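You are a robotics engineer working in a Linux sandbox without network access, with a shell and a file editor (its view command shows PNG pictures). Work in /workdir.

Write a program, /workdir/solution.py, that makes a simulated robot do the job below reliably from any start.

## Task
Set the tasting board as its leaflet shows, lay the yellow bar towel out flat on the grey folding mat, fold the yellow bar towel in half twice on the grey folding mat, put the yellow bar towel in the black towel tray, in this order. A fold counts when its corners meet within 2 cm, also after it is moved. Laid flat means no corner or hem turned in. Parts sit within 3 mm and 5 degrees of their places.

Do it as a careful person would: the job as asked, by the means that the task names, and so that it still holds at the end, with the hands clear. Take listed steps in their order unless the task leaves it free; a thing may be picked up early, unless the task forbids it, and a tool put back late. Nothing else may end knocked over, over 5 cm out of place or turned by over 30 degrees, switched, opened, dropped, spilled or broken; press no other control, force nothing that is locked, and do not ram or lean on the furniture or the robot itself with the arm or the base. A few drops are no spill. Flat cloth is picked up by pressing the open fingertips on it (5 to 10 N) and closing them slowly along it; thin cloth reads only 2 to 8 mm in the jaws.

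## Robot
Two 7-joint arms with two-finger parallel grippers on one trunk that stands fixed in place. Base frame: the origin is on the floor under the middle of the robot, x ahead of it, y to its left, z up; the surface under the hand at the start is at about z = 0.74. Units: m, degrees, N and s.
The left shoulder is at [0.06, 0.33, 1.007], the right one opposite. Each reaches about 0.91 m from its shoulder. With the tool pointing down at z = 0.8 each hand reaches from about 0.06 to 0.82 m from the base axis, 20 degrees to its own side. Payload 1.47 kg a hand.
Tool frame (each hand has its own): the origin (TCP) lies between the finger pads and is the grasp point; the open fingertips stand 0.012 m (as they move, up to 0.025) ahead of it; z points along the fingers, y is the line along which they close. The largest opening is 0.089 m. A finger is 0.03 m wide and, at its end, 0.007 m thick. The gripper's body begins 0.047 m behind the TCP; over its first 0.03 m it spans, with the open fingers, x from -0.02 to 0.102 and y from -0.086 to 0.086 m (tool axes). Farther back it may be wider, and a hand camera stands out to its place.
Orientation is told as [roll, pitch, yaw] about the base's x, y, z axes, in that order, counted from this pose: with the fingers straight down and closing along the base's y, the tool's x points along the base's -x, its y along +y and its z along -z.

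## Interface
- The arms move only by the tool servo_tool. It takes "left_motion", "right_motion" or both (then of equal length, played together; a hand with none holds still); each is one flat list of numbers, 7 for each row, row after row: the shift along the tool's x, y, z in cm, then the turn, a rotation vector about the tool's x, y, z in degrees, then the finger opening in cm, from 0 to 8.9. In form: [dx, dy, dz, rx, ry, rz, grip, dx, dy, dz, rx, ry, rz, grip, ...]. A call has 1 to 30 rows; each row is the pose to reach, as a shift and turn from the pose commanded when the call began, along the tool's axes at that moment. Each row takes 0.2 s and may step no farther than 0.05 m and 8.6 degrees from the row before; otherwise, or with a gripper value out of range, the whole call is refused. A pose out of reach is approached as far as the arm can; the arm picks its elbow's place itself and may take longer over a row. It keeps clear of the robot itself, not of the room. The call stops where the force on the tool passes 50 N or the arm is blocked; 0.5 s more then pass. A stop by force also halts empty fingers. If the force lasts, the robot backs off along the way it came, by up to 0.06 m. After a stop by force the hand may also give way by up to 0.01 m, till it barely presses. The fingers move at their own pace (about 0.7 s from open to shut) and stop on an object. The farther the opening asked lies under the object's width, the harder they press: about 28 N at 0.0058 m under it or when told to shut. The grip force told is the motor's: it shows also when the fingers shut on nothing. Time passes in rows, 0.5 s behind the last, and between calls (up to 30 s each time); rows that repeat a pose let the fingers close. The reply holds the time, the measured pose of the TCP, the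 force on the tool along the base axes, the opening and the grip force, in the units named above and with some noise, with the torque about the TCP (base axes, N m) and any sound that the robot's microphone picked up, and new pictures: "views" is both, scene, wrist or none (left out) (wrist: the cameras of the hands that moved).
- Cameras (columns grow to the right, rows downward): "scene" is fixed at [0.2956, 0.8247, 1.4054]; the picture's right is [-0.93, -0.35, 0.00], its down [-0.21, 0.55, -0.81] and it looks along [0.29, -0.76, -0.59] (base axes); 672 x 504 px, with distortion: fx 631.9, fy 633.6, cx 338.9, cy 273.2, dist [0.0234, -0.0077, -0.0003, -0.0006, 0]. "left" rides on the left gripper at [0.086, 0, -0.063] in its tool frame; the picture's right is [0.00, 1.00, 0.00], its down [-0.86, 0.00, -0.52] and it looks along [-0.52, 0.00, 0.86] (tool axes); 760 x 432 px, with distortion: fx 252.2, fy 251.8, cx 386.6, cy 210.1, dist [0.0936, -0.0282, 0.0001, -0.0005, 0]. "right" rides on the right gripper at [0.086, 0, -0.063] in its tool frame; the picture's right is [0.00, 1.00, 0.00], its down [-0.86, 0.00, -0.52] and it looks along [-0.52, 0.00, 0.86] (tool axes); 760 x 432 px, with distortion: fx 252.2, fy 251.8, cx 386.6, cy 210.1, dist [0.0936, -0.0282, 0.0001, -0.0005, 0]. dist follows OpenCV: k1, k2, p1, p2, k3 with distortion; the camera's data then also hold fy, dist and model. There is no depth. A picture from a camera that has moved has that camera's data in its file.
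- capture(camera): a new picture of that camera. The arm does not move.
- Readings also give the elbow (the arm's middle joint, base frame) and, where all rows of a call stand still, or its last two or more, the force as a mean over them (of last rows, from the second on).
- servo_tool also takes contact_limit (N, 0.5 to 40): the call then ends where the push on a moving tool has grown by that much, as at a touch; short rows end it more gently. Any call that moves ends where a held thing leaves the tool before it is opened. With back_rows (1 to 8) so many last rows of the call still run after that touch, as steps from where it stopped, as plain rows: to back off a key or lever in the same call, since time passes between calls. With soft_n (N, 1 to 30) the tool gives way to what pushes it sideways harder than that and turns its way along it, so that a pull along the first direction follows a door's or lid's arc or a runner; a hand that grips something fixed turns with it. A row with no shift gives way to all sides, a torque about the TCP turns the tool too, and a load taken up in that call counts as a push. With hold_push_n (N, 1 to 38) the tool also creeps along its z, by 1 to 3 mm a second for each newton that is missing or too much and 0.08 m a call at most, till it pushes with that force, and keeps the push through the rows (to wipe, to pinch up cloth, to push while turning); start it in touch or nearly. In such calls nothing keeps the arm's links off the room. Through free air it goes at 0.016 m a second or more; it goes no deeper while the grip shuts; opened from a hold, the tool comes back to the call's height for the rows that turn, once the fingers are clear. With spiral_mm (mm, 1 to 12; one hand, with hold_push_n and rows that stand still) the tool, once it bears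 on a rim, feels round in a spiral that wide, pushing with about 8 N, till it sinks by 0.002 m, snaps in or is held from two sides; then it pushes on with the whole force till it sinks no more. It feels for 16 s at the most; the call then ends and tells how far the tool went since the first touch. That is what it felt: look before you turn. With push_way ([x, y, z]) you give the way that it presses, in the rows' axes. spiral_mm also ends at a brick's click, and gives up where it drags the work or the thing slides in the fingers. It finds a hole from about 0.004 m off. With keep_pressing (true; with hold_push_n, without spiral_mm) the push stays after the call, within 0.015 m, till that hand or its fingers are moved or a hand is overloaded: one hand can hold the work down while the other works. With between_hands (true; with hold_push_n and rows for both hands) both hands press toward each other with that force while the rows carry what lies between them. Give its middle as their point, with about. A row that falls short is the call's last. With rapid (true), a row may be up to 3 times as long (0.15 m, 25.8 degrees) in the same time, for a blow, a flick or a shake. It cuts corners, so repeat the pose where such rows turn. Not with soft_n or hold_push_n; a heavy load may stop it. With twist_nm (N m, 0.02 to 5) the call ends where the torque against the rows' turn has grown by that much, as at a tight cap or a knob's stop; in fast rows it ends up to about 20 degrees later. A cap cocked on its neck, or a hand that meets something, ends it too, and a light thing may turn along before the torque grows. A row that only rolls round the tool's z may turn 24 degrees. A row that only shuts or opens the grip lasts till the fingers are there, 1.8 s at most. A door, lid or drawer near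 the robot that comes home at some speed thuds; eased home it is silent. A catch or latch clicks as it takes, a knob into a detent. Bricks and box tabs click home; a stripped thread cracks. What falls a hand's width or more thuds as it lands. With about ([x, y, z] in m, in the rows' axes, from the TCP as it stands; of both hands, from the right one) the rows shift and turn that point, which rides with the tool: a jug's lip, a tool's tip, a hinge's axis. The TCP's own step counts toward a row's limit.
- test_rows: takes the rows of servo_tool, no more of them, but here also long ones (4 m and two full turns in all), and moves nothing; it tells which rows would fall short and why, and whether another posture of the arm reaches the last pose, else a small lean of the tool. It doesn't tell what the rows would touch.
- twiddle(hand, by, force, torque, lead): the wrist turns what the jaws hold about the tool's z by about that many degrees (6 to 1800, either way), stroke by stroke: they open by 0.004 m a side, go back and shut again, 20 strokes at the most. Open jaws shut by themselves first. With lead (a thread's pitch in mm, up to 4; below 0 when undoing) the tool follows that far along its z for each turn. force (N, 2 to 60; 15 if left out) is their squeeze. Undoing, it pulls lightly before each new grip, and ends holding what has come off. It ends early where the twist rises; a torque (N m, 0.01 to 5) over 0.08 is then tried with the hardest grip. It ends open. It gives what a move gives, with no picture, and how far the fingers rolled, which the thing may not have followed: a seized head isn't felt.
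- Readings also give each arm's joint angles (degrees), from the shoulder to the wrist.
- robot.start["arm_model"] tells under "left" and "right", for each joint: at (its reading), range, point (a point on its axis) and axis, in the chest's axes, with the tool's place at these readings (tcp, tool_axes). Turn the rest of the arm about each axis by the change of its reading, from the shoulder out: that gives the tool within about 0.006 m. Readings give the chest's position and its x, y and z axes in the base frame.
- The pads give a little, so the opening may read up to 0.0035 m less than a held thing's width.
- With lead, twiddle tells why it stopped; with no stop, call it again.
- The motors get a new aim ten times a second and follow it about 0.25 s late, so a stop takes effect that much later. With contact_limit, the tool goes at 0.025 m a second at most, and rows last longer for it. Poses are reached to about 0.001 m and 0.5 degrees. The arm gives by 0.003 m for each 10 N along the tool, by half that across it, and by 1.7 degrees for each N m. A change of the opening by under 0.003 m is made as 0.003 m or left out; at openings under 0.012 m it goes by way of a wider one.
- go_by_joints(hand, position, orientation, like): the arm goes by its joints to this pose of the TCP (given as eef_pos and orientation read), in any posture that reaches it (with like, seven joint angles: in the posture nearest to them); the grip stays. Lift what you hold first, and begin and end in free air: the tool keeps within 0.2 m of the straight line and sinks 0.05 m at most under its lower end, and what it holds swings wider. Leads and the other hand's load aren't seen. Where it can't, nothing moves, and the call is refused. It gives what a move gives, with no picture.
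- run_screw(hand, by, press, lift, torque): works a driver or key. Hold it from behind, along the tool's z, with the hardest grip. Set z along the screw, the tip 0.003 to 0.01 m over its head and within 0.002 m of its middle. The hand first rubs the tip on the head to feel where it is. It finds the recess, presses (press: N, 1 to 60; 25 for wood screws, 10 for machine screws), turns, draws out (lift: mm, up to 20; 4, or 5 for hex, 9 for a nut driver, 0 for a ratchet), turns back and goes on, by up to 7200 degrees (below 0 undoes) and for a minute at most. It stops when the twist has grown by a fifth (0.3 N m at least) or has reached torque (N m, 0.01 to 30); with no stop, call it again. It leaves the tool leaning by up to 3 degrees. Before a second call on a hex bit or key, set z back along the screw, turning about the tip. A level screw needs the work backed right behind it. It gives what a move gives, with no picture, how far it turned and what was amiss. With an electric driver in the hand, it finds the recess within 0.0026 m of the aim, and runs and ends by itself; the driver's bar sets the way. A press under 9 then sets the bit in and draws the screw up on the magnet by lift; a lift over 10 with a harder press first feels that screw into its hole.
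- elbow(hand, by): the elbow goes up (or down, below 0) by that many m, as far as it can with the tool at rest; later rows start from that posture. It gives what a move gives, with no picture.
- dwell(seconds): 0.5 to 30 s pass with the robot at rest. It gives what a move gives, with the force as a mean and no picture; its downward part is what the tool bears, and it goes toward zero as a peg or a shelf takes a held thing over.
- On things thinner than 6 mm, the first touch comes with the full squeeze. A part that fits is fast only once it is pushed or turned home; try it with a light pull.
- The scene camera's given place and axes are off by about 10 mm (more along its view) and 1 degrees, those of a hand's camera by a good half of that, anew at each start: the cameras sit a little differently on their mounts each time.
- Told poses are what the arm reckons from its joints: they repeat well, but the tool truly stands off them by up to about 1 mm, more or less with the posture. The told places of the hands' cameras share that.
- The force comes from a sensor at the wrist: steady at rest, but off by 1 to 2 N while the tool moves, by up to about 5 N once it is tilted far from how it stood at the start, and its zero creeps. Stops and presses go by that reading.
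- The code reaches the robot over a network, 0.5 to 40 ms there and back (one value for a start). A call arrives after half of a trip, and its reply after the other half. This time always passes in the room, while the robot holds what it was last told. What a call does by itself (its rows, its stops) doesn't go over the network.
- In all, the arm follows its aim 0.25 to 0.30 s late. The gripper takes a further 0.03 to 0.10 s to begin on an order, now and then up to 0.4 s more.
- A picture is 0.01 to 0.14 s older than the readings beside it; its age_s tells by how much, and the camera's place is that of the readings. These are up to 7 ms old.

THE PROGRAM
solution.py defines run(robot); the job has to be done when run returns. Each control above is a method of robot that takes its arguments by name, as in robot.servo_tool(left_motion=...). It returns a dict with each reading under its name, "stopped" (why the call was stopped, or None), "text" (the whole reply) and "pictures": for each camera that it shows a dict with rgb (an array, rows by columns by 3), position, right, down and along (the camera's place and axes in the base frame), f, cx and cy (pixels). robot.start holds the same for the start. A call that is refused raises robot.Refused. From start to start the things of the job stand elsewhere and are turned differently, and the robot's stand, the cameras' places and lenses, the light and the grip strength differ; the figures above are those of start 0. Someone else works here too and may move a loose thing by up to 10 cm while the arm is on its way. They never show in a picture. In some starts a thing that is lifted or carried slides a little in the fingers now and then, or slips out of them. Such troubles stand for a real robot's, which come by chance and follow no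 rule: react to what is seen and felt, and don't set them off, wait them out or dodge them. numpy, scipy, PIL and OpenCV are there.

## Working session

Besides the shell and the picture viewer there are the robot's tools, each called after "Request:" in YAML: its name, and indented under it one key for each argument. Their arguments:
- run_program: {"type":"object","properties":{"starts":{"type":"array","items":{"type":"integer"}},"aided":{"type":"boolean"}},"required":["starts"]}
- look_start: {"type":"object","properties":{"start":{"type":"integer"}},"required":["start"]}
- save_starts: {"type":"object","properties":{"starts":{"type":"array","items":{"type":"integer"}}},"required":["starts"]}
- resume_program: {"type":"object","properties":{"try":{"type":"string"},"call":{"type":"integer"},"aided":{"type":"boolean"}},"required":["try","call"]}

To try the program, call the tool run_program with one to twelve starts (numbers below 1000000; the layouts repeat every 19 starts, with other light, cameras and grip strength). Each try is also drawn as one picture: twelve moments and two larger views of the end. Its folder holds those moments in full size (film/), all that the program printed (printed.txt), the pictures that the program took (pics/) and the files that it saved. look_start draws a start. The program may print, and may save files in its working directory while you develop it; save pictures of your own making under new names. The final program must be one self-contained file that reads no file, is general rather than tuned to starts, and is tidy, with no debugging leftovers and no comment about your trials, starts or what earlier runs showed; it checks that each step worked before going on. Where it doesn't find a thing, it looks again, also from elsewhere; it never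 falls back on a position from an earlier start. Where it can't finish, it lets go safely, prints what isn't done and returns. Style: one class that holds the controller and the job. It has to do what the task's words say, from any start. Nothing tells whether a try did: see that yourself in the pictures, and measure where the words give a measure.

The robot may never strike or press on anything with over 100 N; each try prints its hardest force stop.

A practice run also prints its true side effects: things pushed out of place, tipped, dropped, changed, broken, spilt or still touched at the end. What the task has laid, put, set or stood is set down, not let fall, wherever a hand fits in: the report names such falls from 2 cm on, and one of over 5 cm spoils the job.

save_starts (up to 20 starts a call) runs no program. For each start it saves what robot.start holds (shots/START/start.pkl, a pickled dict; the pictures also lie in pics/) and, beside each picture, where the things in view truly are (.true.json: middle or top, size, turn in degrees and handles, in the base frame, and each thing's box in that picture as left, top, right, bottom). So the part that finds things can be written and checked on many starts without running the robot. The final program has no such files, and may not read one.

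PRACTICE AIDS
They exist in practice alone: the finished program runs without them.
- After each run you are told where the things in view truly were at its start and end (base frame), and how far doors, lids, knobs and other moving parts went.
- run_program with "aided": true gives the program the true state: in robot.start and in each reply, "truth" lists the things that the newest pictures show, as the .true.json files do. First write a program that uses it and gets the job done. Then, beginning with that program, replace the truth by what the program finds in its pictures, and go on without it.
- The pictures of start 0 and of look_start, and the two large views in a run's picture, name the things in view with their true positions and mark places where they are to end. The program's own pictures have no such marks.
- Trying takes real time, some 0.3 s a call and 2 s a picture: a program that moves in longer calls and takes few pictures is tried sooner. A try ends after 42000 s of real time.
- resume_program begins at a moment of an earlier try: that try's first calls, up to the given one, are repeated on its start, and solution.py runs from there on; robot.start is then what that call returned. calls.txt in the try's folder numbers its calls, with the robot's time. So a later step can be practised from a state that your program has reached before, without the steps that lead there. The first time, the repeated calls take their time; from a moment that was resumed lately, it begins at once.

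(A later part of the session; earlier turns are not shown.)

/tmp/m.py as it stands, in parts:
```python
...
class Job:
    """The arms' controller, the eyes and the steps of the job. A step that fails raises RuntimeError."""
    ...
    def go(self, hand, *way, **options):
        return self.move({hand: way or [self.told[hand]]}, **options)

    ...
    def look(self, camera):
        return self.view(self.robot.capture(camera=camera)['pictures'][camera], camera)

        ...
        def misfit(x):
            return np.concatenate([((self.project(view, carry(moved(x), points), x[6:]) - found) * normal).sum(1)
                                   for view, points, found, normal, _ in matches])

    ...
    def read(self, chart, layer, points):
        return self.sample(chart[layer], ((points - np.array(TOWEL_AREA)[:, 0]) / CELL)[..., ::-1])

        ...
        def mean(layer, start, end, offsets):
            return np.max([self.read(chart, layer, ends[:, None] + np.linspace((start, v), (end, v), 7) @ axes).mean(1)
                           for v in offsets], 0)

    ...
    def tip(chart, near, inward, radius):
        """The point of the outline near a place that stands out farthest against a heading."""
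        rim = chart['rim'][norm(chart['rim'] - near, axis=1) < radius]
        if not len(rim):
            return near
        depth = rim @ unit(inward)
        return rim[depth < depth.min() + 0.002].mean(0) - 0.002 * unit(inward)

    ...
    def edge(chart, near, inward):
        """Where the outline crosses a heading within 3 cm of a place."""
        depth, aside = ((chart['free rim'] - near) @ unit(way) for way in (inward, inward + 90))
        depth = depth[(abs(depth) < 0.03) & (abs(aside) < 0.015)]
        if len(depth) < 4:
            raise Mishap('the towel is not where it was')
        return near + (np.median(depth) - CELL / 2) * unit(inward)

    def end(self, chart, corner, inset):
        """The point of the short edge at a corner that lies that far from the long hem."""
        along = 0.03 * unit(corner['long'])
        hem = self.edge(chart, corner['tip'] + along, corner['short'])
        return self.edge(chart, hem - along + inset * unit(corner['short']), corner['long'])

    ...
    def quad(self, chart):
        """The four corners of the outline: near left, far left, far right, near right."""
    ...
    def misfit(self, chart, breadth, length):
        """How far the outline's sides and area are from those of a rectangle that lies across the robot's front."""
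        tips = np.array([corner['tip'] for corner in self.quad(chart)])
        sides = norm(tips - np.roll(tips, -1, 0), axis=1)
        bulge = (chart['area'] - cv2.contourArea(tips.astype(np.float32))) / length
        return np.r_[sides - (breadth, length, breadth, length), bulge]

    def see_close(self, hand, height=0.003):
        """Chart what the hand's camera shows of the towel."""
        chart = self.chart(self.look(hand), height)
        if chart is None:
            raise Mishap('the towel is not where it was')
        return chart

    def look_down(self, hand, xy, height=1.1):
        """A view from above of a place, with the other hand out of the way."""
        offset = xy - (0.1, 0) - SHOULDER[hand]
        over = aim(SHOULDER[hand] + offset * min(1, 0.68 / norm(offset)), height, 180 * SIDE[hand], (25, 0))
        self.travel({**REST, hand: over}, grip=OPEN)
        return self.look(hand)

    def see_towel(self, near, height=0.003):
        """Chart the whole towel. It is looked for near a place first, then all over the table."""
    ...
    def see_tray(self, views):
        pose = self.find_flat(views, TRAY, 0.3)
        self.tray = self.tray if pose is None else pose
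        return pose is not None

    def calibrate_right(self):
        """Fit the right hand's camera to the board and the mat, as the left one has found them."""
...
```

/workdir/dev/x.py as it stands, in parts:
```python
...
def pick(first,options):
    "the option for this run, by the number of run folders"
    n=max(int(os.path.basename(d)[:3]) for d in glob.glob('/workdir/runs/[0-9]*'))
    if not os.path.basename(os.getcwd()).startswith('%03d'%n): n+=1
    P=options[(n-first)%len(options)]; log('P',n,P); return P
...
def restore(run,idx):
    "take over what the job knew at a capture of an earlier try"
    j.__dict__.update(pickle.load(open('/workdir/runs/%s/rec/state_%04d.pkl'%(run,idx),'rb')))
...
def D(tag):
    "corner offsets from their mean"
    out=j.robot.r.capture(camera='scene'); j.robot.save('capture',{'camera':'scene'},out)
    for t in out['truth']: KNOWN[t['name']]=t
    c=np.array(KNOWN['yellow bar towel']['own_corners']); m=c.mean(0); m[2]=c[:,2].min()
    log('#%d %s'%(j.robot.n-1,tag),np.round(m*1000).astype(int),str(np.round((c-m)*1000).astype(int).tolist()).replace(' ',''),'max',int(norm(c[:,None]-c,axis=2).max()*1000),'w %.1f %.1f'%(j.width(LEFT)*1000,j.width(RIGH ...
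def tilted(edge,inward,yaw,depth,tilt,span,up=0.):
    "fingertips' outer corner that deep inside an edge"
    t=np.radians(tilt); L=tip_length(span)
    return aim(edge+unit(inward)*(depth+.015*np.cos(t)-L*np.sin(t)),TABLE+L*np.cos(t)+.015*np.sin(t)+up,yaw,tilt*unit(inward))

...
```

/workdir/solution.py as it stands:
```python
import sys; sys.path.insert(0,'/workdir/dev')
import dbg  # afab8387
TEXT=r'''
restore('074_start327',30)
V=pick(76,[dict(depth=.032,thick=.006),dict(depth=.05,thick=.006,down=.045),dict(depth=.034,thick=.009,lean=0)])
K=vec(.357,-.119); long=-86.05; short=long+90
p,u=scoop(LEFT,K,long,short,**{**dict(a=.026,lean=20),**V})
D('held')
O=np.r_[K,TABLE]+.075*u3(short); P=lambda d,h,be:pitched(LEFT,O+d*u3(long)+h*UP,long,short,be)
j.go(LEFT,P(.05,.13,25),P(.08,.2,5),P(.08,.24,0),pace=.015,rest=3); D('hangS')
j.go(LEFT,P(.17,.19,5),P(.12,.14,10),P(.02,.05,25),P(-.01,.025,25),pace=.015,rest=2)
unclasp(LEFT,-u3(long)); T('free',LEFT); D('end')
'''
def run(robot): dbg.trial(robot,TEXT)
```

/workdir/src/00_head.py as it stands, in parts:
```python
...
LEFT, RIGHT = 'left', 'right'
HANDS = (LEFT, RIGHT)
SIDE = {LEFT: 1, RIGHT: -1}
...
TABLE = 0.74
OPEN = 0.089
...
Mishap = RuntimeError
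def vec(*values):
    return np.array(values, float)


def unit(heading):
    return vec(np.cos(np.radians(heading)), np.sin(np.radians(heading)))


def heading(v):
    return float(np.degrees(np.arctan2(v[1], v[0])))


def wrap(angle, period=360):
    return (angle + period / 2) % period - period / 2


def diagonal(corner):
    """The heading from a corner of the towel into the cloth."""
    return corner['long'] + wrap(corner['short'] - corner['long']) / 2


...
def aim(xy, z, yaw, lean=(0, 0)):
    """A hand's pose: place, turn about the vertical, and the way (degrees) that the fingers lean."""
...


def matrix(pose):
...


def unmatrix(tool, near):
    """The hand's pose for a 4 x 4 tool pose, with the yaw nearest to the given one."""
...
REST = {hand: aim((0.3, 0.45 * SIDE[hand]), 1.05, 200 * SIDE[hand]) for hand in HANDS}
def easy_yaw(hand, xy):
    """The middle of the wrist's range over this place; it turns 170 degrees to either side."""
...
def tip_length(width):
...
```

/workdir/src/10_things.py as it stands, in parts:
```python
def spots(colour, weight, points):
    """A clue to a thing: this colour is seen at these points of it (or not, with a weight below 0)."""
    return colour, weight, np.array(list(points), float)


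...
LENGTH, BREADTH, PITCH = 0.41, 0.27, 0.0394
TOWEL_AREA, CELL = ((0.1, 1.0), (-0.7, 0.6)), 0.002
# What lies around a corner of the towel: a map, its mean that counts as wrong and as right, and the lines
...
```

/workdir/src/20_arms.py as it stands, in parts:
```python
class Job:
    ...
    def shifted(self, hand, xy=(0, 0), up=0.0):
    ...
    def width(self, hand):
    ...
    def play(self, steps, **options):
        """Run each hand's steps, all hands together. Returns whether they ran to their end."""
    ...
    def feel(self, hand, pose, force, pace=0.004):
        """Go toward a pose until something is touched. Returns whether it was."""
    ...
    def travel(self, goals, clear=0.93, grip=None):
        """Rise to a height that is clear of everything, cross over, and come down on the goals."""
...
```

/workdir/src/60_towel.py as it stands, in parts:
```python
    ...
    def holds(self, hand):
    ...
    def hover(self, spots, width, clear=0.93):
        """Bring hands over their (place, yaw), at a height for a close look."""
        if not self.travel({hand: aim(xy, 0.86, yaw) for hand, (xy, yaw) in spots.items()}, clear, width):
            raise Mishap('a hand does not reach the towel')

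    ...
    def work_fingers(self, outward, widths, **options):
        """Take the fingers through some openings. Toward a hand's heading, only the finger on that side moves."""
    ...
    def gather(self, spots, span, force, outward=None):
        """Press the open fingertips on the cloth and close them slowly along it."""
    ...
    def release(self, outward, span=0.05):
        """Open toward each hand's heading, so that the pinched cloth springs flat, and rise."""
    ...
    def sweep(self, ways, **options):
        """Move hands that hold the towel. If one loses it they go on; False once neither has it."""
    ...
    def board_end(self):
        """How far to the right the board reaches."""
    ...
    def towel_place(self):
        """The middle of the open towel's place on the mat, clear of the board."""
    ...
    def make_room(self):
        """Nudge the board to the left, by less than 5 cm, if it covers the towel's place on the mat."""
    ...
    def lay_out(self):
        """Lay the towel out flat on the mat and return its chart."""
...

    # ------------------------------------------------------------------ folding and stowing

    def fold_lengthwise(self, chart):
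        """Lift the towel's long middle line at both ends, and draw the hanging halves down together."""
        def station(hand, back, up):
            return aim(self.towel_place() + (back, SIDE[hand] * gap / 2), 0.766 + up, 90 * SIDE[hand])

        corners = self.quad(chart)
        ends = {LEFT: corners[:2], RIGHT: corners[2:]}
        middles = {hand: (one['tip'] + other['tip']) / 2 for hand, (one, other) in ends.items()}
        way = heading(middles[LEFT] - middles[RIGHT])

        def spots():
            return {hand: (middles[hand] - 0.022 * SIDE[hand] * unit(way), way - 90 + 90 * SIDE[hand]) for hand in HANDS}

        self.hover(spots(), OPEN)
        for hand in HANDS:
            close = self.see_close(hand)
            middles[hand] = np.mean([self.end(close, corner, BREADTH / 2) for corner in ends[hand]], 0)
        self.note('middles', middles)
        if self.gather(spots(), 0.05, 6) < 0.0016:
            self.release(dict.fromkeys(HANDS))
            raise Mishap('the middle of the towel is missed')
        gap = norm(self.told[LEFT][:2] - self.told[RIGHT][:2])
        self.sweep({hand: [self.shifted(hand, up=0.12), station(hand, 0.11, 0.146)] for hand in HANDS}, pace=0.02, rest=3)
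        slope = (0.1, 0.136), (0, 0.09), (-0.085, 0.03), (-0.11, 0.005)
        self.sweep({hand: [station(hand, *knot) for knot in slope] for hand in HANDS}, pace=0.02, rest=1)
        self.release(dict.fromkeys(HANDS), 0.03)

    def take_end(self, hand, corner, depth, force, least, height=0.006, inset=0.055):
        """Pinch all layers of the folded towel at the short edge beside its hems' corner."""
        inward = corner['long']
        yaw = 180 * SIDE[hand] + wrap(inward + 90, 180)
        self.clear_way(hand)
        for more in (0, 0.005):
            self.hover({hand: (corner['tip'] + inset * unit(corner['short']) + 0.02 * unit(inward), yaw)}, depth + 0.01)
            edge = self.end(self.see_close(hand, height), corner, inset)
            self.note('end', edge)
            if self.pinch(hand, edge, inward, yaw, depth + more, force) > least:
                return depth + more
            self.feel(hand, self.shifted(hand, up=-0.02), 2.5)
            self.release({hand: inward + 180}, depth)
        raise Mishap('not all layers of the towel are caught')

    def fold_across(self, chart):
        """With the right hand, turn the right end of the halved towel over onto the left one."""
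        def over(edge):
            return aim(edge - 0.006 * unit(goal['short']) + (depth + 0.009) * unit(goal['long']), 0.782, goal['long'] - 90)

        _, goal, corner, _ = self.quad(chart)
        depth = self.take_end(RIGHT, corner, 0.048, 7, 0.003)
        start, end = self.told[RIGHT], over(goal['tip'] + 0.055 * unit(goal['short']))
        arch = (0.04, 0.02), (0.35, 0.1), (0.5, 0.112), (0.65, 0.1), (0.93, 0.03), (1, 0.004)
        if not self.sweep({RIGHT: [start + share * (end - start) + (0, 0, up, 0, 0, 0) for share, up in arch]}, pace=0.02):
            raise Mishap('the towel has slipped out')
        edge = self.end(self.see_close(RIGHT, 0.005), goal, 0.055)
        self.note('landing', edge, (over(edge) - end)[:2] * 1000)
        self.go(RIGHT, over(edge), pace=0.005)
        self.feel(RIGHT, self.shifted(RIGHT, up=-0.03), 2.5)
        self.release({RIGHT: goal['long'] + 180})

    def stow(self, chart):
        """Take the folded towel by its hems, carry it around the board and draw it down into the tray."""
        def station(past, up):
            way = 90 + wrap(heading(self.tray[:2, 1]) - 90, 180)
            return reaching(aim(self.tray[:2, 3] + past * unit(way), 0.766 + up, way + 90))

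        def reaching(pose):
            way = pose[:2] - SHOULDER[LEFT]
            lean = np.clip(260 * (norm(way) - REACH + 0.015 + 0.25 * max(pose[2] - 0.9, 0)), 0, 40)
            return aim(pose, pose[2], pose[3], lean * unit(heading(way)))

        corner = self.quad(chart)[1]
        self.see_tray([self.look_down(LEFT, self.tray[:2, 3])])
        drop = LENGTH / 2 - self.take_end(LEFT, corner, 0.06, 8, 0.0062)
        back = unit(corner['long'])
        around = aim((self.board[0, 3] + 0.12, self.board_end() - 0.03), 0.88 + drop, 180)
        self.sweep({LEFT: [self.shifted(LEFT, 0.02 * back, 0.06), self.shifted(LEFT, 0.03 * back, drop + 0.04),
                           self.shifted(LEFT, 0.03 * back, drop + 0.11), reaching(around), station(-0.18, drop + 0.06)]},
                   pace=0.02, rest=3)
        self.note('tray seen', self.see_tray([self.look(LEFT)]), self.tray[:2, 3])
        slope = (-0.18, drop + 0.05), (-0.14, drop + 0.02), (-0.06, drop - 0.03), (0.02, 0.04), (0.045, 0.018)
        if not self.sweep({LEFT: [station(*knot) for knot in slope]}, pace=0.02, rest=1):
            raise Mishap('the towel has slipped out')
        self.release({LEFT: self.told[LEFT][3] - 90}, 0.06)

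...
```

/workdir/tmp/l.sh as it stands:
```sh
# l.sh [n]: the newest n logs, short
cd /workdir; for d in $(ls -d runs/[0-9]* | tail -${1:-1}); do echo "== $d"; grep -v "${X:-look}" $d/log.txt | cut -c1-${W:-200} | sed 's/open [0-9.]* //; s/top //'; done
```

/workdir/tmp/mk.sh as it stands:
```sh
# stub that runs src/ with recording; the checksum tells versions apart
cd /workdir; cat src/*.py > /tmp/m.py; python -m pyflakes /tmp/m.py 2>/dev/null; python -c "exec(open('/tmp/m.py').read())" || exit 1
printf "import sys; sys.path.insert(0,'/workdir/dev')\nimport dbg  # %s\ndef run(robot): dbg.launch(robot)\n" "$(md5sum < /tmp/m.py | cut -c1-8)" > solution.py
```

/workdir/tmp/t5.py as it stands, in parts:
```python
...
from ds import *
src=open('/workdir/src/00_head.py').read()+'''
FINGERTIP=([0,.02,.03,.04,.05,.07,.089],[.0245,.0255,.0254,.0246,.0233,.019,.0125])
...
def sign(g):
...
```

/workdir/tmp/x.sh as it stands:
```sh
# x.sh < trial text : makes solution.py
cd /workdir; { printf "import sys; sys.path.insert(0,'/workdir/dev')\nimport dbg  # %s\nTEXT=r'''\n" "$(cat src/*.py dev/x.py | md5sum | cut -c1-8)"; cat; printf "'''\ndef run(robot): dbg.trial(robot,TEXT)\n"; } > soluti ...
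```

```bash
cd /workdir && cp -r src src_bak_078 && python - <<'E'
import re
s=open('src/60_towel.py').read()
i=s.index("    # ------------------------------------------------------------------ folding and stowing")
open('src/60_towel.py','w').write(s[:i].rstrip('\n')+'\n')
h=open('src/00_head.py').read()
h=h.replace('''def spots(colour''','''def beside(corner, along, across, up):
    """A point by its distances from a corner of the towel: along the long edge, across, and over the table."""
    return vec(*corner['tip'] + along * unit(corner['long']) + across * unit(corner['short']), TABLE + up)


def tipped(point, yaw, lean, width=0):
    """The hand's pose that has the middle between its fingertips at a point."""
    return aim(point, point[2], yaw, lean) - (*matrix(aim((0, 0), 0, yaw, lean))[:3, 2] * tip_length(width), 0, 0, 0)


def clasping(hand, point, inward, fold):
    """The hand's pose that holds cloth by its faces, given the ways from the hem inward and to the folded edge.

    The fingers come in aslant from the side of the fold.
    """
    cos, sin = unit(35)
    x, z = -cos * fold - sin * inward, cos * inward - sin * fold
    tool = np.eye(4)
    tool[:3] = np.c_[x, np.cross(z, x), z, point - z * tip_length(0)]
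    return unmatrix(tool, easy_yaw(hand, point))


def hanging(hand, corner, along, up, swing):
    """The hand's pose that holds the hems over the place of a folded corner, swung by some degrees toward the cloth."""
    cos, sin = unit(swing)
    return clasping(hand, beside(corner, along, CLASP[1], up), vec(*sin * unit(corner['long']), -cos),
                    vec(*-unit(corner['short']), 0))


def spots(colour''')
open('src/00_head.py','w').write(h)
t=open('src/10_things.py').read()
t=t.replace('''TOWEL_AREA, CELL''','''FOLD_X = 0.36           # How far ahead the first fold comes to lie, so that both hands can work at its ends.
CLASP = 0.036, 0.075    # Where the folded towel is held by its faces: how far from the hems and from the fold.
TOWEL_AREA, CELL''',1)
open('src/10_things.py','w').write(t)
E
cat > src/70_fold.py <<'E'

    # ------------------------------------------------------------------ folding and stowing

    def fold_lengthwise(self, chart):
        """Lift the towel's long middle line at both ends, and draw the hanging halves down together."""
        def station(hand, back, up):
            return aim((FOLD_X + 0.01 + back, self.towel_place()[1] + SIDE[hand] * gap / 2), 0.766 + up, 90 * SIDE[hand])

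        corners = self.quad(chart)
        ends = {LEFT: corners[:2], RIGHT: corners[2:]}
        middles = {hand: (one['tip'] + other['tip']) / 2 for hand, (one, other) in ends.items()}
        way = heading(middles[LEFT] - middles[RIGHT])

        def spots():
            return {hand: (middles[hand] - 0.022 * SIDE[hand] * unit(way), way - 90 + 90 * SIDE[hand]) for hand in HANDS}

        self.hover(spots(), OPEN)
        for hand in HANDS:
            close = self.see_close(hand)
            middles[hand] = np.mean([self.end(close, corner, BREADTH / 2) for corner in ends[hand]], 0)
        self.note('middles', middles)
        if self.gather(spots(), 0.05, 6) < 0.0016:
            self.release(dict.fromkeys(HANDS))
            raise Mishap('the middle of the towel is missed')
        gap = norm(self.told[LEFT][:2] - self.told[RIGHT][:2])
        self.sweep({hand: [self.shifted(hand, up=0.12), station(hand, 0.22, 0.146)] for hand in HANDS}, pace=0.02, rest=3)
        slope = (0.21, 0.136), (0.11, 0.09), (0.025, 0.03), (0, 0.005)
        self.sweep({hand: [station(hand, *knot) for knot in slope] for hand in HANDS}, pace=0.02, rest=1)
        self.release(dict.fromkeys(HANDS), 0.03)

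    def squared(self, chart, corner, reach=None):
        """A corner of the folded towel, made exact from its edges. With reach, so much of the fold gives its heading."""
        fold = self.edge(chart, beside(corner, 0.05, 0, 0)[:2], corner['short'])
        turn = 0
        if reach:
            turn = wrap(heading(self.edge(chart, beside(corner, reach, 0, 0)[:2], corner['short']) - fold) - corner['long'])
        long, short = corner['long'] + turn, corner['long'] + turn + 90 * np.sign(wrap(corner['short'] - corner['long']))
        hem = self.edge(chart, beside(corner, 0, 0.06, 0)[:2], long)
        return {'tip': fold + (hem - fold) @ unit(long) * unit(long), 'long': long, 'short': short}

    def lift_end(self, hand, corner, plies):
        """Pinch the fold near a corner, and raise it so that the hems hang down beside the fingers.

        One fingertip pins the cloth, and the other sweeps the fold up to it. Returns the corner as it was found.
        """
        def fingers(width, up):
            roll = np.degrees(np.arcsin(thick / (max(width, 0.013) + 0.007)))
            pin = beside(corner, 0.03 - 0.015 * cos, depth, 0.015 * sin + thick + up)
            pose = tipped(pin, yaw, roll * unit(corner['short']) - lean * unit(corner['long']), width)
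            way = matrix(pose)[:3, 1]
            return pose - (*way * np.sign(way[:2] @ unit(corner['short'])) * width / 2, 0, 0, 0)

        depth, lean, thick, least = {2: (0.028, 30, 0, 0.0022), 4: (0.032, 20, 0.006, 0.0034)}[plies]
        span, (cos, sin) = depth + 0.012, unit(lean)
        easy = easy_yaw(hand, corner['tip'])
        yaw = easy + wrap(corner['long'] + 180 - easy)
        for _ in range(3):
            if not self.travel({**REST, hand: fingers(span, 0.08)}, grip=span):
                raise Mishap('a hand does not reach the towel')
            before, corner = corner, self.squared(self.see_close(hand, 0.002 * plies), corner)
            self.note('K', before['tip'] * 1000, corner['tip'] * 1000, corner['long'])
            self.go(hand, fingers(span, 0.025))
            self.feel(hand, fingers(span, -0.02), 2)
            up = self.told[hand][2] - fingers(span, 0)[2]
            widths = span, span, *np.linspace(span, 0.013, int(span / 0.006)), 0, 0, 0
            self.play({hand: [(fingers(width, up), width) for width in widths]}, hold_push_n=6)
            self.go(hand, self.shifted(hand, up=0.008), rest=1)
            self.note('lifter', up * 1000, self.width(hand) * 1000)
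            if self.width(hand) > least:
                self.go(hand, *(tipped(beside(corner, *point), yaw, -lean * unit(corner['long']))
                                for *point, lean in ((0.04, 0.045, 0.06, 30), (0.05, 0.06, 0.14, 40))), pace=0.012, rest=2)
                return corner
            self.play({hand: [(fingers(width, up), width) for width in widths[:1:-1]]})
            self.go(hand, self.shifted(hand, up=0.06), pace=0.02)
        raise Mishap('not all layers of the towel are caught')

    def take_end(self, hand, corner, plies):
        """Take an end of the folded towel by its faces, while the other hand holds it up."""
        def fingers(depth):
            return clasping(hand, beside(corner, 0.02, 0.06, 0.08) + depth * inward, inward, vec(0, 0, 1))

        other = LEFT if hand == RIGHT else RIGHT
        corner = self.lift_end(other, corner, plies)
        inward = vec(*unit(corner['long'] + wrap(corner['short'] - corner['long']) / 3), 0)
        self.travel({hand: fingers(-0.04)}, grip=0.06)
        self.look(hand)
        self.go(hand, fingers(0.026), pace=0.012, rest=1)
        self.work_fingers({hand: None}, (0.06, 0.04, 0.03, 0.02, 0.013, 0, 0, 0))
        self.note('clasp', self.width(hand) * 1000)
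        self.look(hand)
        if not self.holds(hand):
            raise Mishap('the hems of the towel are missed')
        self.work_fingers({other: None}, (0, 0.013, 0.025, 0.03))
        back = unit(corner['long'])
        self.go(other, self.shifted(other, 0.02 * back, 0.025), self.shifted(other, 0.09 * back, 0.1), pace=0.02)
        self.travel({other: REST[other]})
        return corner

    def lay_end(self, hand, corner, floor=0.0, swing=30):
        """Draw the hanging hems down till the folded corner lies at its place, and stroke them over flat."""
        slope = (0.176, 0.18, 0), (0.116, 0.13, 0), (0.066, 0.08, 10), (0.022, 0.04, swing)
        self.sweep({hand: [hanging(hand, corner, CLASP[0] + along, floor + up, turn) for along, up, turn in slope]}, pace=0.015, rest=2)
        down = hanging(hand, corner, CLASP[0] - 0.002, floor + 0.02, swing)
        if not self.sweep({hand: [down]}, pace=0.008, rest=2):
            raise Mishap('the towel has slipped out')
        out, way = vec(*-unit(corner['long']), 0), matrix(down)[:3, 1]
        way *= np.sign(way @ out)
        stroke = (0, 0), (0.013, 0.01), (0.02, 0.02), (0.02, 0.03), (0.02, 0.04), (0.02, 0.05)
        self.play({hand: [(down + (*out * shift - way * width / 2, 0, 0, 0), width) for width, shift in stroke]})
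        self.go(hand, self.shifted(hand, 0.02 * out[:2], 0.08), pace=0.015)

    def fold_across(self, chart):
        """Take the right end of the halved towel, draw the left one clear of the board, and lay them together."""
        goal, _, _, corner = self.quad(chart)
        corner = self.take_end(RIGHT, self.squared(chart, corner, 0.3), 2)
        draw = max(goal['tip'][1] - min(self.board_end() - 0.14, self.mat[1, 3] + 0.08), 0.03)
        way = (0.05, 0.12, 30), (0.02, 0.16, 20), (0.155 - draw, 0.19, 20)
        if not self.sweep({RIGHT: [hanging(RIGHT, corner, *knot) for knot in way]}, pace=0.015, rest=2):
            raise Mishap('the towel has slipped out')
        near = goal['tip'] - draw * unit(corner['long'])
        self.travel({LEFT: aim(near + (-0.02, 0), 0.93, 180, (25, 0))}, grip=OPEN)
        close = self.see_close(LEFT, 0.004)
        goal = self.squared(close, {**goal, 'tip': self.tip(close, near, diagonal(goal), 0.07)}, 0.12)
        self.note('goal', near * 1000, goal['tip'] * 1000, goal['long'], corner['long'] - 180)
        self.travel({LEFT: REST[LEFT]})
        self.lay_end(RIGHT, goal)

    def stow(self, chart, flip=True, swing=25):
        """Take the folded towel by its hems, carry it over the board and lay it down in the tray."""
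        def place():
            along = 90 + wrap(heading(self.tray[:2, 1]) - 90, 180)
            middle = {'tip': self.tray[:2, 3], 'long': along if flip else along - 180, 'short': along - 90}
            return {**middle, 'tip': beside(middle, -0.097, -BREADTH / 4, 0)[:2]}

        corner = self.take_end(LEFT, self.squared(chart, self.quad(chart)[0], 0.15), 4)
        way = (0.05, 0.13, 25), (0.08, 0.2, 5), (0.08, 0.3, 0)
        self.sweep({LEFT: [hanging(LEFT, corner, *knot) for knot in way]}, pace=0.015)
        if not self.sweep({LEFT: [hanging(LEFT, place(), 0.2, 0.3, 0)]}, pace=0.02, rest=3):
            raise Mishap('the towel has slipped out')
        before = self.tray[:2, 3]
        self.note('tray seen', self.see_tray([self.look(LEFT)]), before * 1000, self.tray[:2, 3] * 1000)
        self.sweep({LEFT: [hanging(LEFT, place(), 0.212, 0.21, 0)]}, pace=0.015, rest=4)
        self.lay_end(LEFT, place(), 0.008, swing)

    def prepare(self):
        self.make_room()
        for shift in (0, 0.1, -0.1):
            if self.see_tray([self.look_down(LEFT, self.mat[:2, 3] + (0.25, 0.45 + shift))]):
                break
        self.calibrate_right()

    def do_towel(self):
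        chart = self.lay_out()
        self.fold_lengthwise(chart)
        chart = self.see_towel(vec(FOLD_X + 0.07, self.towel_place()[1]), 0.006)
        self.note('FOLD1', self.misfit(chart, BREADTH / 2, LENGTH) * 1000)
        self.fold_across(chart)
        chart = self.see_towel(vec(FOLD_X + 0.07, self.mat[1, 3] - 0.05), 0.01)
        self.note('FOLD2', self.misfit(chart, BREADTH / 2, LENGTH / 2) * 1000)
        self.stow(chart)
        chart = self.chart(self.look_down(LEFT, self.tray[:2, 3], 1.0), 0.014)
        self.note('TRAY', self.misfit(chart, BREADTH / 2, LENGTH / 2) * 1000)
        self.travel(REST)

E
sh tmp/mk.sh && sh tmp/x.sh <<'E'
restore('074_start327',30)
V=pick(79,[dict(flip=True),dict(flip=False),dict(flip=True,swing=15)])
D('stack')
chart=j.see_towel(vec(FOLD_X + 0.07, j.mat[1, 3] - 0.05), 0.01)
log('FOLD2', j.misfit(chart, BREADTH / 2, LENGTH / 2) * 1000)
j.stow(chart,**V)
D('end')
chart = j.chart(j.look_down(LEFT, j.tray[:2, 3], 1.0), 0.014)
log('TRAY', j.misfit(chart, BREADTH / 2, LENGTH / 2) * 1000)
j.travel(REST)
E
```

```text
(no output)
```

Request:
resume_program:
  try: "074_start327"
  call: 150
  aided: true

```text
start 327: the program ran to its end; ended at 330 s after 3 calls; force stops 0; side effects: none; picture: runs/079_start327/film.png
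truly, at the start (base frame, m): tasting board middle [0.545, 0.254, 0.752], turned -91.0 degrees; orange tasting cup middle [0.428, 0.137, 0.766], turned 104.0 degrees; orange name sign middle [0.337, 0.277, 0.78], turned -70.0 degrees; green tasting cup middle [0.415, 0.376, 0.766], turned -69.0 degrees; green name sign middle [0.43, 0.064, 0.78], turned -18.0 degrees; purple tasting cup middle [0.448, 0.215, 0.766], turned 86.0 degrees; purple name sign middle [0.389, 0.293, 0.78], turned 67.0 degrees; cocoa shaker middle [0.351, 0.099, 0.769], turned -8.0 degrees; yellow bar towel middle [0.739, -0.107, 0.744], its own corners [[0.697, 0.081, 0.741], [0.761, -0.061, 0.743], [0.754, -0.193, 0.744], [0.694, 0.014, 0.742]], 44% lying open; grey folding mat top [0.47, -0.2, 0.74], turned 90.0 degrees; black towel tray inside top [0.72, 0.255, 0.744], turned 90.0 degrees; black towel tray middle [0.72, 0.255, 0.752], turned -90.0 degrees
truly, at the end (base frame, m): tasting board middle [0.545, 0.254, 0.752], turned -91.0 degrees; orange tasting cup middle [0.428, 0.137, 0.766], turned 104.0 degrees; orange name sign middle [0.337, 0.277, 0.78], turned -70.0 degrees; green tasting cup middle [0.415, 0.376, 0.766], turned -69.0 degrees; green name sign middle [0.43, 0.064, 0.78], turned -18.0 degrees; purple tasting cup middle [0.448, 0.215, 0.766], turned 86.0 degrees; purple name sign middle [0.389, 0.293, 0.78], turned 67.0 degrees; cocoa shaker middle [0.351, 0.099, 0.769], turned -8.0 degrees; yellow bar towel middle [0.433, -0.224, 0.745], its own corners [[0.491, -0.125, 0.75], [0.491, -0.126, 0.749], [0.489, -0.126, 0.746], [0.489, -0.124, 0.741]], 27% lying open; grey folding mat top [0.47, -0.2, 0.74], turned 90.0 degrees; black towel tray inside top [0.72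, 0.255, 0.744], turned 90.0 degrees
EXC NameError("name 'beside' is not defined")
```

Request:
resume_program:
  try: "074_start327"
  call: 150
  aided: true

```text
start 327: the program ran to its end; ended at 330 s after 3 calls; force stops 0; side effects: none; picture: runs/080_start327/film.png
truly, at the start (base frame, m): tasting board middle [0.545, 0.254, 0.752], turned -91.0 degrees; orange tasting cup middle [0.428, 0.137, 0.766], turned 104.0 degrees; orange name sign middle [0.337, 0.277, 0.78], turned -70.0 degrees; green tasting cup middle [0.415, 0.376, 0.766], turned -69.0 degrees; green name sign middle [0.43, 0.064, 0.78], turned -18.0 degrees; purple tasting cup middle [0.448, 0.215, 0.766], turned 86.0 degrees; purple name sign middle [0.389, 0.293, 0.78], turned 67.0 degrees; cocoa shaker middle [0.351, 0.099, 0.769], turned -8.0 degrees; yellow bar towel middle [0.739, -0.107, 0.744], its own corners [[0.697, 0.081, 0.741], [0.761, -0.061, 0.743], [0.754, -0.193, 0.744], [0.694, 0.014, 0.742]], 44% lying open; grey folding mat top [0.47, -0.2, 0.74], turned 90.0 degrees; black towel tray inside top [0.72, 0.255, 0.744], turned 90.0 degrees; black towel tray middle [0.72, 0.255, 0.752], turned -90.0 degrees
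truly, at the end (base frame, m): tasting board middle [0.545, 0.254, 0.752], turned -91.0 degrees; orange tasting cup middle [0.428, 0.137, 0.766], turned 104.0 degrees; orange name sign middle [0.337, 0.277, 0.78], turned -70.0 degrees; green tasting cup middle [0.415, 0.376, 0.766], turned -69.0 degrees; green name sign middle [0.43, 0.064, 0.78], turned -18.0 degrees; purple tasting cup middle [0.448, 0.215, 0.766], turned 86.0 degrees; purple name sign middle [0.389, 0.293, 0.78], turned 67.0 degrees; cocoa shaker middle [0.351, 0.099, 0.769], turned -8.0 degrees; yellow bar towel middle [0.433, -0.224, 0.745], its own corners [[0.491, -0.125, 0.75], [0.491, -0.126, 0.749], [0.489, -0.126, 0.746], [0.489, -0.124, 0.741]], 27% lying open; grey folding mat top [0.47, -0.2, 0.74], turned 90.0 degrees; black towel tray inside top [0.72, 0.255, 0.744], turned 90.0 degrees
EXC NameError("name 'beside' is not defined")
```

```bash
cd /workdir && X=zzz sh tmp/l.sh 2; cat tmp/tag.py tmp/pics.py
```

```text
== runs/079_start327
P 79 {'flip': True}
#1 stack [ 490 -125  741] [[1,0,9],[1,-1,8],[-1,-1,5],[-1,1,0]] max 9 w 29.5 88.7
#3 look right [[491,-125,750],[491,-126,749],[489,-126,746],[489,-124,741]] 763 d 1 5 9 3 4 8
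FOLD2 [ 0.87  -7.338  1.962  1.37   2.518]
Traceback (most recent call last):
  File "/workdir/dev/dbg.py", line 34, in launch
    if step: step(j,g)
             ~~~~^^^^^
  File "/workdir/dev/dbg.py", line 40, in step
    g.update(j=j,log=log); exec(compile(open('/workdir/dev/x.py').read(),'x.py','exec'),g); exec(compile(text,'trial','exec'),g)
                                                                                            ~~~~^^^^^^^^^^^^^^^^^^^^^^^^^^^^^^^^
  File "trial", line 7, in <module>
  File "main.py", line 1571, in stow
    corner = self.take_end(LEFT, self.squared(chart, self.quad(chart)[0], 0.15), 4)
                                 ~~~~~~~~~~~~^^^^^^^^^^^^^^^^^^^^^^^^^^^^^^^^^^
  File "main.py", line 1469, in squared
    fold = self.edge(chart, beside(corner, 0.05, 0, 0)[:2], corner['short'])
                            ^^^^^^
NameError: name 'beside' is not defined

== runs/080_start327
P 80 {'flip': False}
#1 stack [ 490 -125  741] [[1,0,9],[1,-1,8],[-1,-1,5],[-1,1,0]] max 9 w 29.5 88.7
#3 look right [[491,-125,750],[491,-126,749],[489,-126,746],[489,-124,741]] 763 d 1 5 9 3 4 8
FOLD2 [ 0.869 -6.84   0.872  2.355  2.503]
Traceback (most recent call last):
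  File "/workdir/dev/dbg.py", line 34, in launch
    if step: step(j,g)
             ~~~~^^^^^
  File "/workdir/dev/dbg.py", line 40, in step
    g.update(j=j,log=log); exec(compile(open('/workdir/dev/x.py').read(),'x.py','exec'),g); exec(compile(text,'trial','exec'),g)
                                                                                            ~~~~^^^^^^^^^^^^^^^^^^^^^^^^^^^^^^^^
  File "trial", line 7, in <module>
  File "main.py", line 1571, in stow
    corner = self.take_end(LEFT, self.squared(chart, self.quad(chart)[0], 0.15), 4)
                                 ~~~~~~~~~~~~^^^^^^^^^^^^^^^^^^^^^^^^^^^^^^^^^^
  File "main.py", line 1469, in squared
    fold = self.edge(chart, beside(corner, 0.05, 0, 0)[:2], corner['short'])
                            ^^^^^^
NameError: name 'beside' is not defined

"tag.py out cols scale crop n tag,tag : pictures with these tags of the newest n runs"
import sys,glob,re,subprocess
a=sys.argv; args=[]
runs=sorted(glob.glob('/workdir/runs/[0-9]*'))[-int(a[5]):] if a[5].isdigit() else sum([sorted(glob.glob('/workdir/runs/'+p)) for p in a[5].split(',')],[])
for d in runs:
    ix=[m.group(1) for m in re.finditer(r'^#(\d+) (\w+)',open(d+'/log.txt').read(),re.M) if m.group(2) in a[6].split(',')]
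    if ix: args.append(d.split('/')[-1]+':'+','.join(ix))
subprocess.run(['python','/workdir/tmp/pics.py',*a[1:5],*args])
import sys,glob,pickle,cv2,numpy as np
# pics.py out cols scale crop|- dir:idx,idx ...
out,cols,sc,crop=sys.argv[1],int(sys.argv[2]),float(sys.argv[3]),sys.argv[4]; ims=[]
for a in sys.argv[5:]:
    d,ix=a.split(':')
    for i in ix.split(','):
        n,kw,o=pickle.load(open(glob.glob('/workdir/runs/%s/rec/%04d*'%(d,int(i)))[0],'rb')); im=o['pictures'][kw['camera']]['rgb'][:,:,::-1]
        if crop!='-': c=list(map(int,crop.split(','))); im=im[c[1]:c[3],c[0]:c[2]]
        im=cv2.resize(im,None,fx=sc,fy=sc,interpolation=cv2.INTER_CUBIC if sc>1 else cv2.INTER_AREA); cv2.putText(im,d.split('t')[-1]+' #'+i,(4,16),0,.5,(0,0,255),1); ims.append(im)
H=max(i.shape[0] for i in ims);W=max(i.shape[1] for i in ims); o=np.zeros(((len(ims)+cols-1)//cols*H,cols*W,3),np.uint8)
for k,i in enumerate(ims): o[k//cols*H:k//cols*H+i.shape[0],k%cols*W:k%cols*W+i.shape[1]]=i
cv2.imwrite(out,o)
```

```bash
cd /workdir && python - <<'E'
h=open('src/00_head.py').read()
print(repr(h[-200:]))
h=h.rstrip('\n')+'''


def beside(corner, along, across, up):
    """A point by its distances from a corner of the towel: along the long edge, across, and over the table."""
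    return vec(*corner['tip'] + along * unit(corner['long']) + across * unit(corner['short']), TABLE + up)


def tipped(point, yaw, lean, width=0):
    """The hand's pose that has the middle between its fingertips at a point."""
    return aim(point, point[2], yaw, lean) - (*matrix(aim((0, 0), 0, yaw, lean))[:3, 2] * tip_length(width), 0, 0, 0)


def clasping(hand, point, inward, fold):
    """The hand's pose that holds cloth by its faces, given the ways from the hem inward and to the folded edge.

    The fingers come in aslant from the side of the fold.
    """
    cos, sin = unit(35)
    x, z = -cos * fold - sin * inward, cos * inward - sin * fold
    tool = np.eye(4)
    tool[:3] = np.c_[x, np.cross(z, x), z, point - z * tip_length(0)]
    return unmatrix(tool, easy_yaw(hand, point))


def hanging(hand, corner, along, up, swing):
    """The hand's pose that holds the hems over the place of a folded corner, swung by some degrees toward the cloth."""
    cos, sin = unit(swing)
    return clasping(hand, beside(corner, along, CLASP[1], up), vec(*sin * unit(corner['long']), -cos),
                    vec(*-unit(corner['short']), 0))


'''
open('src/00_head.py','w').write(h)
E
cat > tmp/lint.py <<'E'
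"undefined globals and unknown self.methods in /tmp/m.py"
import ast,builtins,symtable,sys,re
f=sys.argv[1] if len(sys.argv)>1 else '/tmp/m.py'
src=open(f).read(); g={}; exec(src,g)
def walk(t):
    for s in t.get_symbols():
        if s.is_global() and s.is_referenced() and s.get_name() not in g and not hasattr(builtins,s.get_name()): print('UNDEFINED',s.get_name(),'in',t.get_name())
    for c in t.get_children(): walk(c)
walk(symtable.symtable(src,'m','exec'))
attrs={n.attr for n in ast.walk(ast.parse(src)) if isinstance(n,ast.Attribute) and isinstance(n.ctx,ast.Store)}
for m in set(re.findall(r'self\.(\w+)',src))-attrs-set(dir(g['Job']))-{'note'}: print('UNKNOWN self.'+m)
for m in [k for k in list(g['Job'].__dict__)+list(g) if not k.startswith('_') and len(re.findall(r'\b%s\b'%k,src))<2]: print('unused',m)
E
sed -i 's#python -m pyflakes /tmp/m.py 2>/dev/null; python -c "exec(open(./tmp/m.py.).read())"#python tmp/lint.py#' tmp/mk.sh; cat tmp/mk.sh | head -2
cp dev/x.py dev/x_scoop.py; python - <<'E'
s=open('/workdir/dev/x.py').read(); open('/workdir/dev/x.py','w').write(s[:s.index('def tilted')])
E
sh tmp/mk.sh && sh tmp/x.sh <<'E'
restore('074_start327',30)
V=pick(81,[dict(flip=True),dict(flip=False),dict(flip=True,swing=15)])
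chart=j.see_towel(vec(FOLD_X + 0.07, j.mat[1, 3] - 0.05), 0.01)
j.stow(chart,**V)
D('end')
chart = j.chart(j.look_down(LEFT, j.tray[:2, 3], 1.0), 0.014)
log('TRAY', j.misfit(chart, BREADTH / 2, LENGTH / 2) * 1000)
j.travel(REST)
E
```

```text
'over this place; it turns 170 degrees to either side."""\n    return heading(vec(*xy[:2]) - SHOULDER[hand]) + 180 * SIDE[hand]\n\n\ndef tip_length(width):\n    return float(np.interp(width, *FINGERTIP))\n\n\n'
# stub that runs src/ with recording; the checksum tells versions apart
cd /workdir; cat src/*.py > /tmp/m.py; python tmp/lint.py || exit 1
UNDEFINED hand in top
UNDEFINED x in top
UNDEFINED line in top
UNDEFINED colour in top
```

```bash
cd /workdir && sed -i "s/and not hasattr(builtins,s.get_name())/and not hasattr(builtins,s.get_name()) and not s.is_assigned()/" tmp/lint.py && python tmp/lint.py
```

```text
(no output)
```

Request:
resume_program:
  try: "074_start327"
  call: 150
  aided: true

```text
start 327: the program ran to its end; ended at 413 s after 31 calls; force stops 0; side effects: none; picture: runs/081_start327/film.png
truly, at the start (base frame, m): tasting board middle [0.545, 0.254, 0.752], turned -91.0 degrees; orange tasting cup middle [0.428, 0.137, 0.766], turned 104.0 degrees; orange name sign middle [0.337, 0.277, 0.78], turned -70.0 degrees; green tasting cup middle [0.415, 0.376, 0.766], turned -69.0 degrees; green name sign middle [0.43, 0.064, 0.78], turned -18.0 degrees; purple tasting cup middle [0.448, 0.215, 0.766], turned 86.0 degrees; purple name sign middle [0.389, 0.293, 0.78], turned 67.0 degrees; cocoa shaker middle [0.351, 0.099, 0.769], turned -8.0 degrees; yellow bar towel middle [0.739, -0.107, 0.744], its own corners [[0.697, 0.081, 0.741], [0.761, -0.061, 0.743],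 [0.754, -0.193, 0.744], [0.694, 0.014, 0.742]], 44% lying open; grey folding mat top [0.47, -0.2, 0.74], turned 90.0 degrees; black towel tray inside top [0.72, 0.255, 0.744], turned 90.0 degrees; black towel tray middle [0.72, 0.255, 0.752], turned -90.0 degrees
truly, at the end (base frame, m): tasting board middle [0.545, 0.254, 0.752], turned -91.0 degrees; orange tasting cup middle [0.428, 0.137, 0.766], turned 104.0 degrees; orange name sign middle [0.337, 0.277, 0.78], turned -70.0 degrees; green tasting cup middle [0.415, 0.376, 0.766], turned -69.0 degrees; green name sign middle [0.43, 0.064, 0.78], turned -18.0 degrees; purple tasting cup middle [0.448, 0.215, 0.766], turned 86.0 degrees; purple name sign middle [0.389, 0.293, 0.78], turned 67.0 degrees; cocoa shaker middle [0.351, 0.099, 0.769], turned -8.0 degrees; yellow bar towel middle [0.728, 0.248, 0.748], its own corners [[0.767, 0.139, 0.749], [0.774, 0.142, 0.754], [0.775, 0.144, 0.756], [0.737, 0.208, 0.754]], 27% lying open; grey folding mat top [0.47, -0.2, 0.74], turned 90.0 degrees; black towel tray inside top [0.72, 0.255, 0.744], turned 90.0 degrees; orange t-shirt middle [0.46, -0.605, 0.749], its own corners (two of the hem, then the upper outer ends) [[0.488, -0.589, 0.748], [0.566, -0.511, 0.755], [0.54, -0.829, 0.741], [0.561, -0.538, 0.748]], the middle of its top edge [0.584, -0.574, 0.742], 46% lying open
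```

Request:
resume_program:
  try: "074_start327"
  call: 150
  aided: true

```text
start 327: the program ran to its end; ended at 412 s after 30 calls; force stops 0; side effects: none; picture: runs/082_start327/film.png
truly, at the start (base frame, m): tasting board middle [0.545, 0.254, 0.752], turned -91.0 degrees; orange tasting cup middle [0.428, 0.137, 0.766], turned 104.0 degrees; orange name sign middle [0.337, 0.277, 0.78], turned -70.0 degrees; green tasting cup middle [0.415, 0.376, 0.766], turned -69.0 degrees; green name sign middle [0.43, 0.064, 0.78], turned -18.0 degrees; purple tasting cup middle [0.448, 0.215, 0.766], turned 86.0 degrees; purple name sign middle [0.389, 0.293, 0.78], turned 67.0 degrees; cocoa shaker middle [0.351, 0.099, 0.769], turned -8.0 degrees; yellow bar towel middle [0.739, -0.107, 0.744], its own corners [[0.697, 0.081, 0.741], [0.761, -0.061, 0.743], [0.754, -0.193, 0.744], [0.694, 0.014, 0.742]], 44% lying open; grey folding mat top [0.47, -0.2, 0.74], turned 90.0 degrees; black towel tray inside top [0.72, 0.255, 0.744], turned 90.0 degrees; black towel tray middle [0.72, 0.255, 0.752], turned -90.0 degrees
truly, at the end (base frame, m): tasting board middle [0.545, 0.254, 0.752], turned -91.0 degrees; orange tasting cup middle [0.428, 0.137, 0.766], turned 104.0 degrees; orange name sign middle [0.337, 0.277, 0.78], turned -70.0 degrees; green tasting cup middle [0.415, 0.376, 0.766], turned -69.0 degrees; green name sign middle [0.43, 0.064, 0.78], turned -18.0 degrees; purple tasting cup middle [0.448, 0.215, 0.766], turned 86.0 degrees; purple name sign middle [0.389, 0.293, 0.78], turned 67.0 degrees; cocoa shaker middle [0.351, 0.099, 0.769], turned -8.0 degrees; yellow bar towel middle [0.74, 0.268, 0.749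], its own corners [[0.785, 0.365, 0.753], [0.792, 0.365, 0.752], [0.791, 0.372, 0.753], [0.795, 0.375, 0.745]], 27% lying open; grey folding mat top [0.47, -0.2, 0.74], turned 90.0 degrees; black towel tray inside top [0.72, 0.255, 0.744], turned 90.0 degrees; orange t-shirt middle [0.46, -0.605, 0.749], its own corners (two of the hem, then the upper outer ends) [[0.488, -0.589, 0.748], [0.566, -0.511, 0.755], [0.54, -0.829, 0.741], [0.561, -0.538, 0.748]], the middle of its top edge [0.584, -0.574, 0.742], 46% lying open
```

```bash
cd /workdir && X=zzz sh tmp/l.sh 2
```

```text
== runs/081_start327
P 81 {'flip': True}
#2 look right [[491,-125,750],[491,-126,749],[489,-126,746],[489,-124,741]] 763 d 1 5 9 3 4 8
#4 look right [[491,-125,750],[491,-126,749],[489,-126,746],[489,-124,741]] 763 d 1 5 9 3 4 8
  t335 K [ 355.534 -126.385] [ 354.264 -134.322] -85.07
  t343 lifter -1.458 3.7
#11 look left [[425,-125,770],[412,-134,762],[409,-131,763],[394,-139,759]] 893 d 17 17 35 4 18 18
  t368 clasp 4.0
#14 look left [[411,-133,770],[408,-137,763],[405,-134,766],[399,-136,763]] 892 d 8 7 14 5 7 9
#22 look left [[780,356,1079],[786,370,1074],[783,371,1079],[740,396,1031]] 1080 d 16 69 74 5 15 68
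  t392 tray seen True [722.087 257.514] [711.794 257.688]
#28 end [763 158 749] [[4,-19,0],[11,-16,5],[12,-14,7],[-26,50,5]] max 75 w 20.1 29.5
#30 look left [[767,139,749],[774,142,754],[775,144,756],[737,208,754]] 766 d 9 74 75 3 11 75
TRAY [ 9.792 -7.581 -6.448  0.087  7.126]
== runs/082_start327
P 82 {'flip': False}
#2 look right [[491,-125,750],[491,-126,749],[489,-126,746],[489,-124,741]] 763 d 1 5 9 3 4 8
#4 look right [[491,-125,750],[491,-126,749],[489,-126,746],[489,-124,741]] 763 d 1 5 9 3 4 8
  t335 K [ 354.865 -127.573] [ 353.525 -135.504] -84.052
  t343 lifter -1.358 3.7
#11 look left [[419,-124,771],[410,-131,764],[407,-128,765],[392,-133,762]] 894 d 13 16 29 4 14 18
  t368 clasp 4.0
#14 look left [[409,-130,772],[406,-134,765],[403,-132,767],[396,-136,764]] 894 d 8 8 16 4 8 10
#21 look left [[775,152,1083],[782,162,1078],[780,164,1082],[729,191,1036]] 1083 d 13 73 76 4 13 73
  t390 tray seen True [722.087 257.514] [724.59  254.712]
#27 end [791 369 745] [[-6,-4,8],[1,-4,7],[0,3,8],[4,6,0]] max 16 w 20.1 29.5
#29 look left [[785,365,753],[792,365,752],[791,372,753],[795,375,745]] 771 d 7 9 16 7 9 12
TRAY [-7.174 -5.172  6.447 -2.649 10.327]
```

```bash
cd /workdir && python tmp/pics.py /tmp/a.png 4 0.62 100,0,660,432 081_start327:4,11,14,22 081_start327:28,30 082_start327:21,29
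```

```text
(no output)
```

View /tmp/a.png

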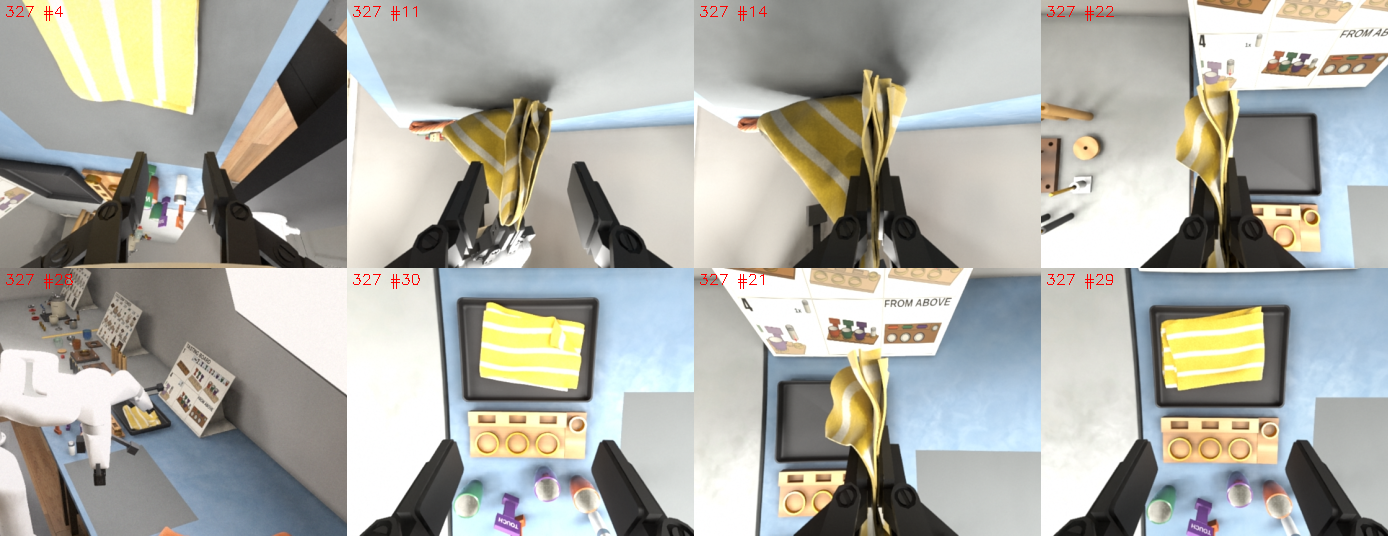

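```bash
cd /workdir && cat tmp/ed.py; python - <<'E'
s=open('src/70_fold.py').read()
s=s.replace("beside(corner, 0.02, 0.06, 0.08) + depth","beside(corner, 0.02, 0.06, 0.155 - CLASP[1]) + depth")
s=s.replace("self.go(hand, fingers(0.026), pace","self.go(hand, fingers(CLASP[0] - 0.022), pace")
s=s.replace("        self.note('clasp', self.width(hand) * 1000)\n","        self.note('clasp', self.width(hand) * 1000, fingers(0))\n")
s=s.replace("way = (0.05, 0.13, 25), (0.08, 0.2, 5), (0.08, 0.3, 0)","way = (0.05, 0.13, 25), (0.08, 0.2, LEAN), (0.08, 0.3, LEAN)")
s=s.replace("hanging(LEFT, place(), 0.2, 0.3, 0)","hanging(LEFT, place(), 0.2, 0.3, LEAN * (-1) ** flip)").replace("hanging(LEFT, place(), 0.212, 0.21, 0)","hanging(LEFT, place(), 0.212, 0.21, LEAN * (-1) ** flip)")
s=s.replace("slope = (0.176, 0.18, 0), (0.116, 0.13, 0), (0.066, 0.08, 10), (0.022, 0.04, swing)","slope = (0.176, 0.18, abs(LEAN)), (0.116, 0.13, abs(LEAN)), (0.066, 0.08, max(10, abs(LEAN))), (0.022, 0.04, swing)")
s=s.replace("def stow(self, chart, flip=True, swing=25):\n","def stow(self, chart, swing=25):\n").replace("        def place():\n","        flip = FLIP\n        def place():\n")
s=s.replace("way = (0.05, 0.12, 30), (0.02, 0.16, 20), (0.155 - draw, 0.19, 20)","way = (0.05, 0.12, 30), (0.02, 0.16, LEAN2), (0.155 - draw, 0.19, LEAN2)")
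s=s.replace("        self.lay_end(RIGHT, goal)\n","        self.goal = goal\n        self.lay_end(RIGHT, goal)\n")
open('src/70_fold.py','w').write(s)
t=open('src/10_things.py').read()
t=t.replace("CLASP = 0.036, 0.075 ","LEAN, LEAN2, FLIP = 0, 0, False\nCLASP = 0.032, 0.082 ")
open('src/10_things.py','w').write(t)
E
sh tmp/mk.sh; sh tmp/x.sh <<'E'
restore('049_start327',106)
chart=j.see_towel(j.towel_place() + (0.12, 0.03))
Job.lay_out=lambda s:chart
j.do_towel()
D('end')
E
```

```text
import glob
def rep(a,b):
    hits=[f for f in glob.glob('/workdir/src/*.py') if a in open(f).read()]
    assert len(hits)==1 and open(hits[0]).read().count(a)==1,(hits,a)
    s=open(hits[0]).read(); open(hits[0],'w').write(s.replace(a,b))
def between(a,b,new):
    "replace from a up to (not including) b"
    hits=[f for f in glob.glob('/workdir/src/*.py') if a in open(f).read()]; assert len(hits)==1,(hits,a)
    s=open(hits[0]).read(); i=s.index(a); k=s.index(b,i+1) if b else len(s); open(hits[0],'w').write(s[:i]+new+s[k:])
```

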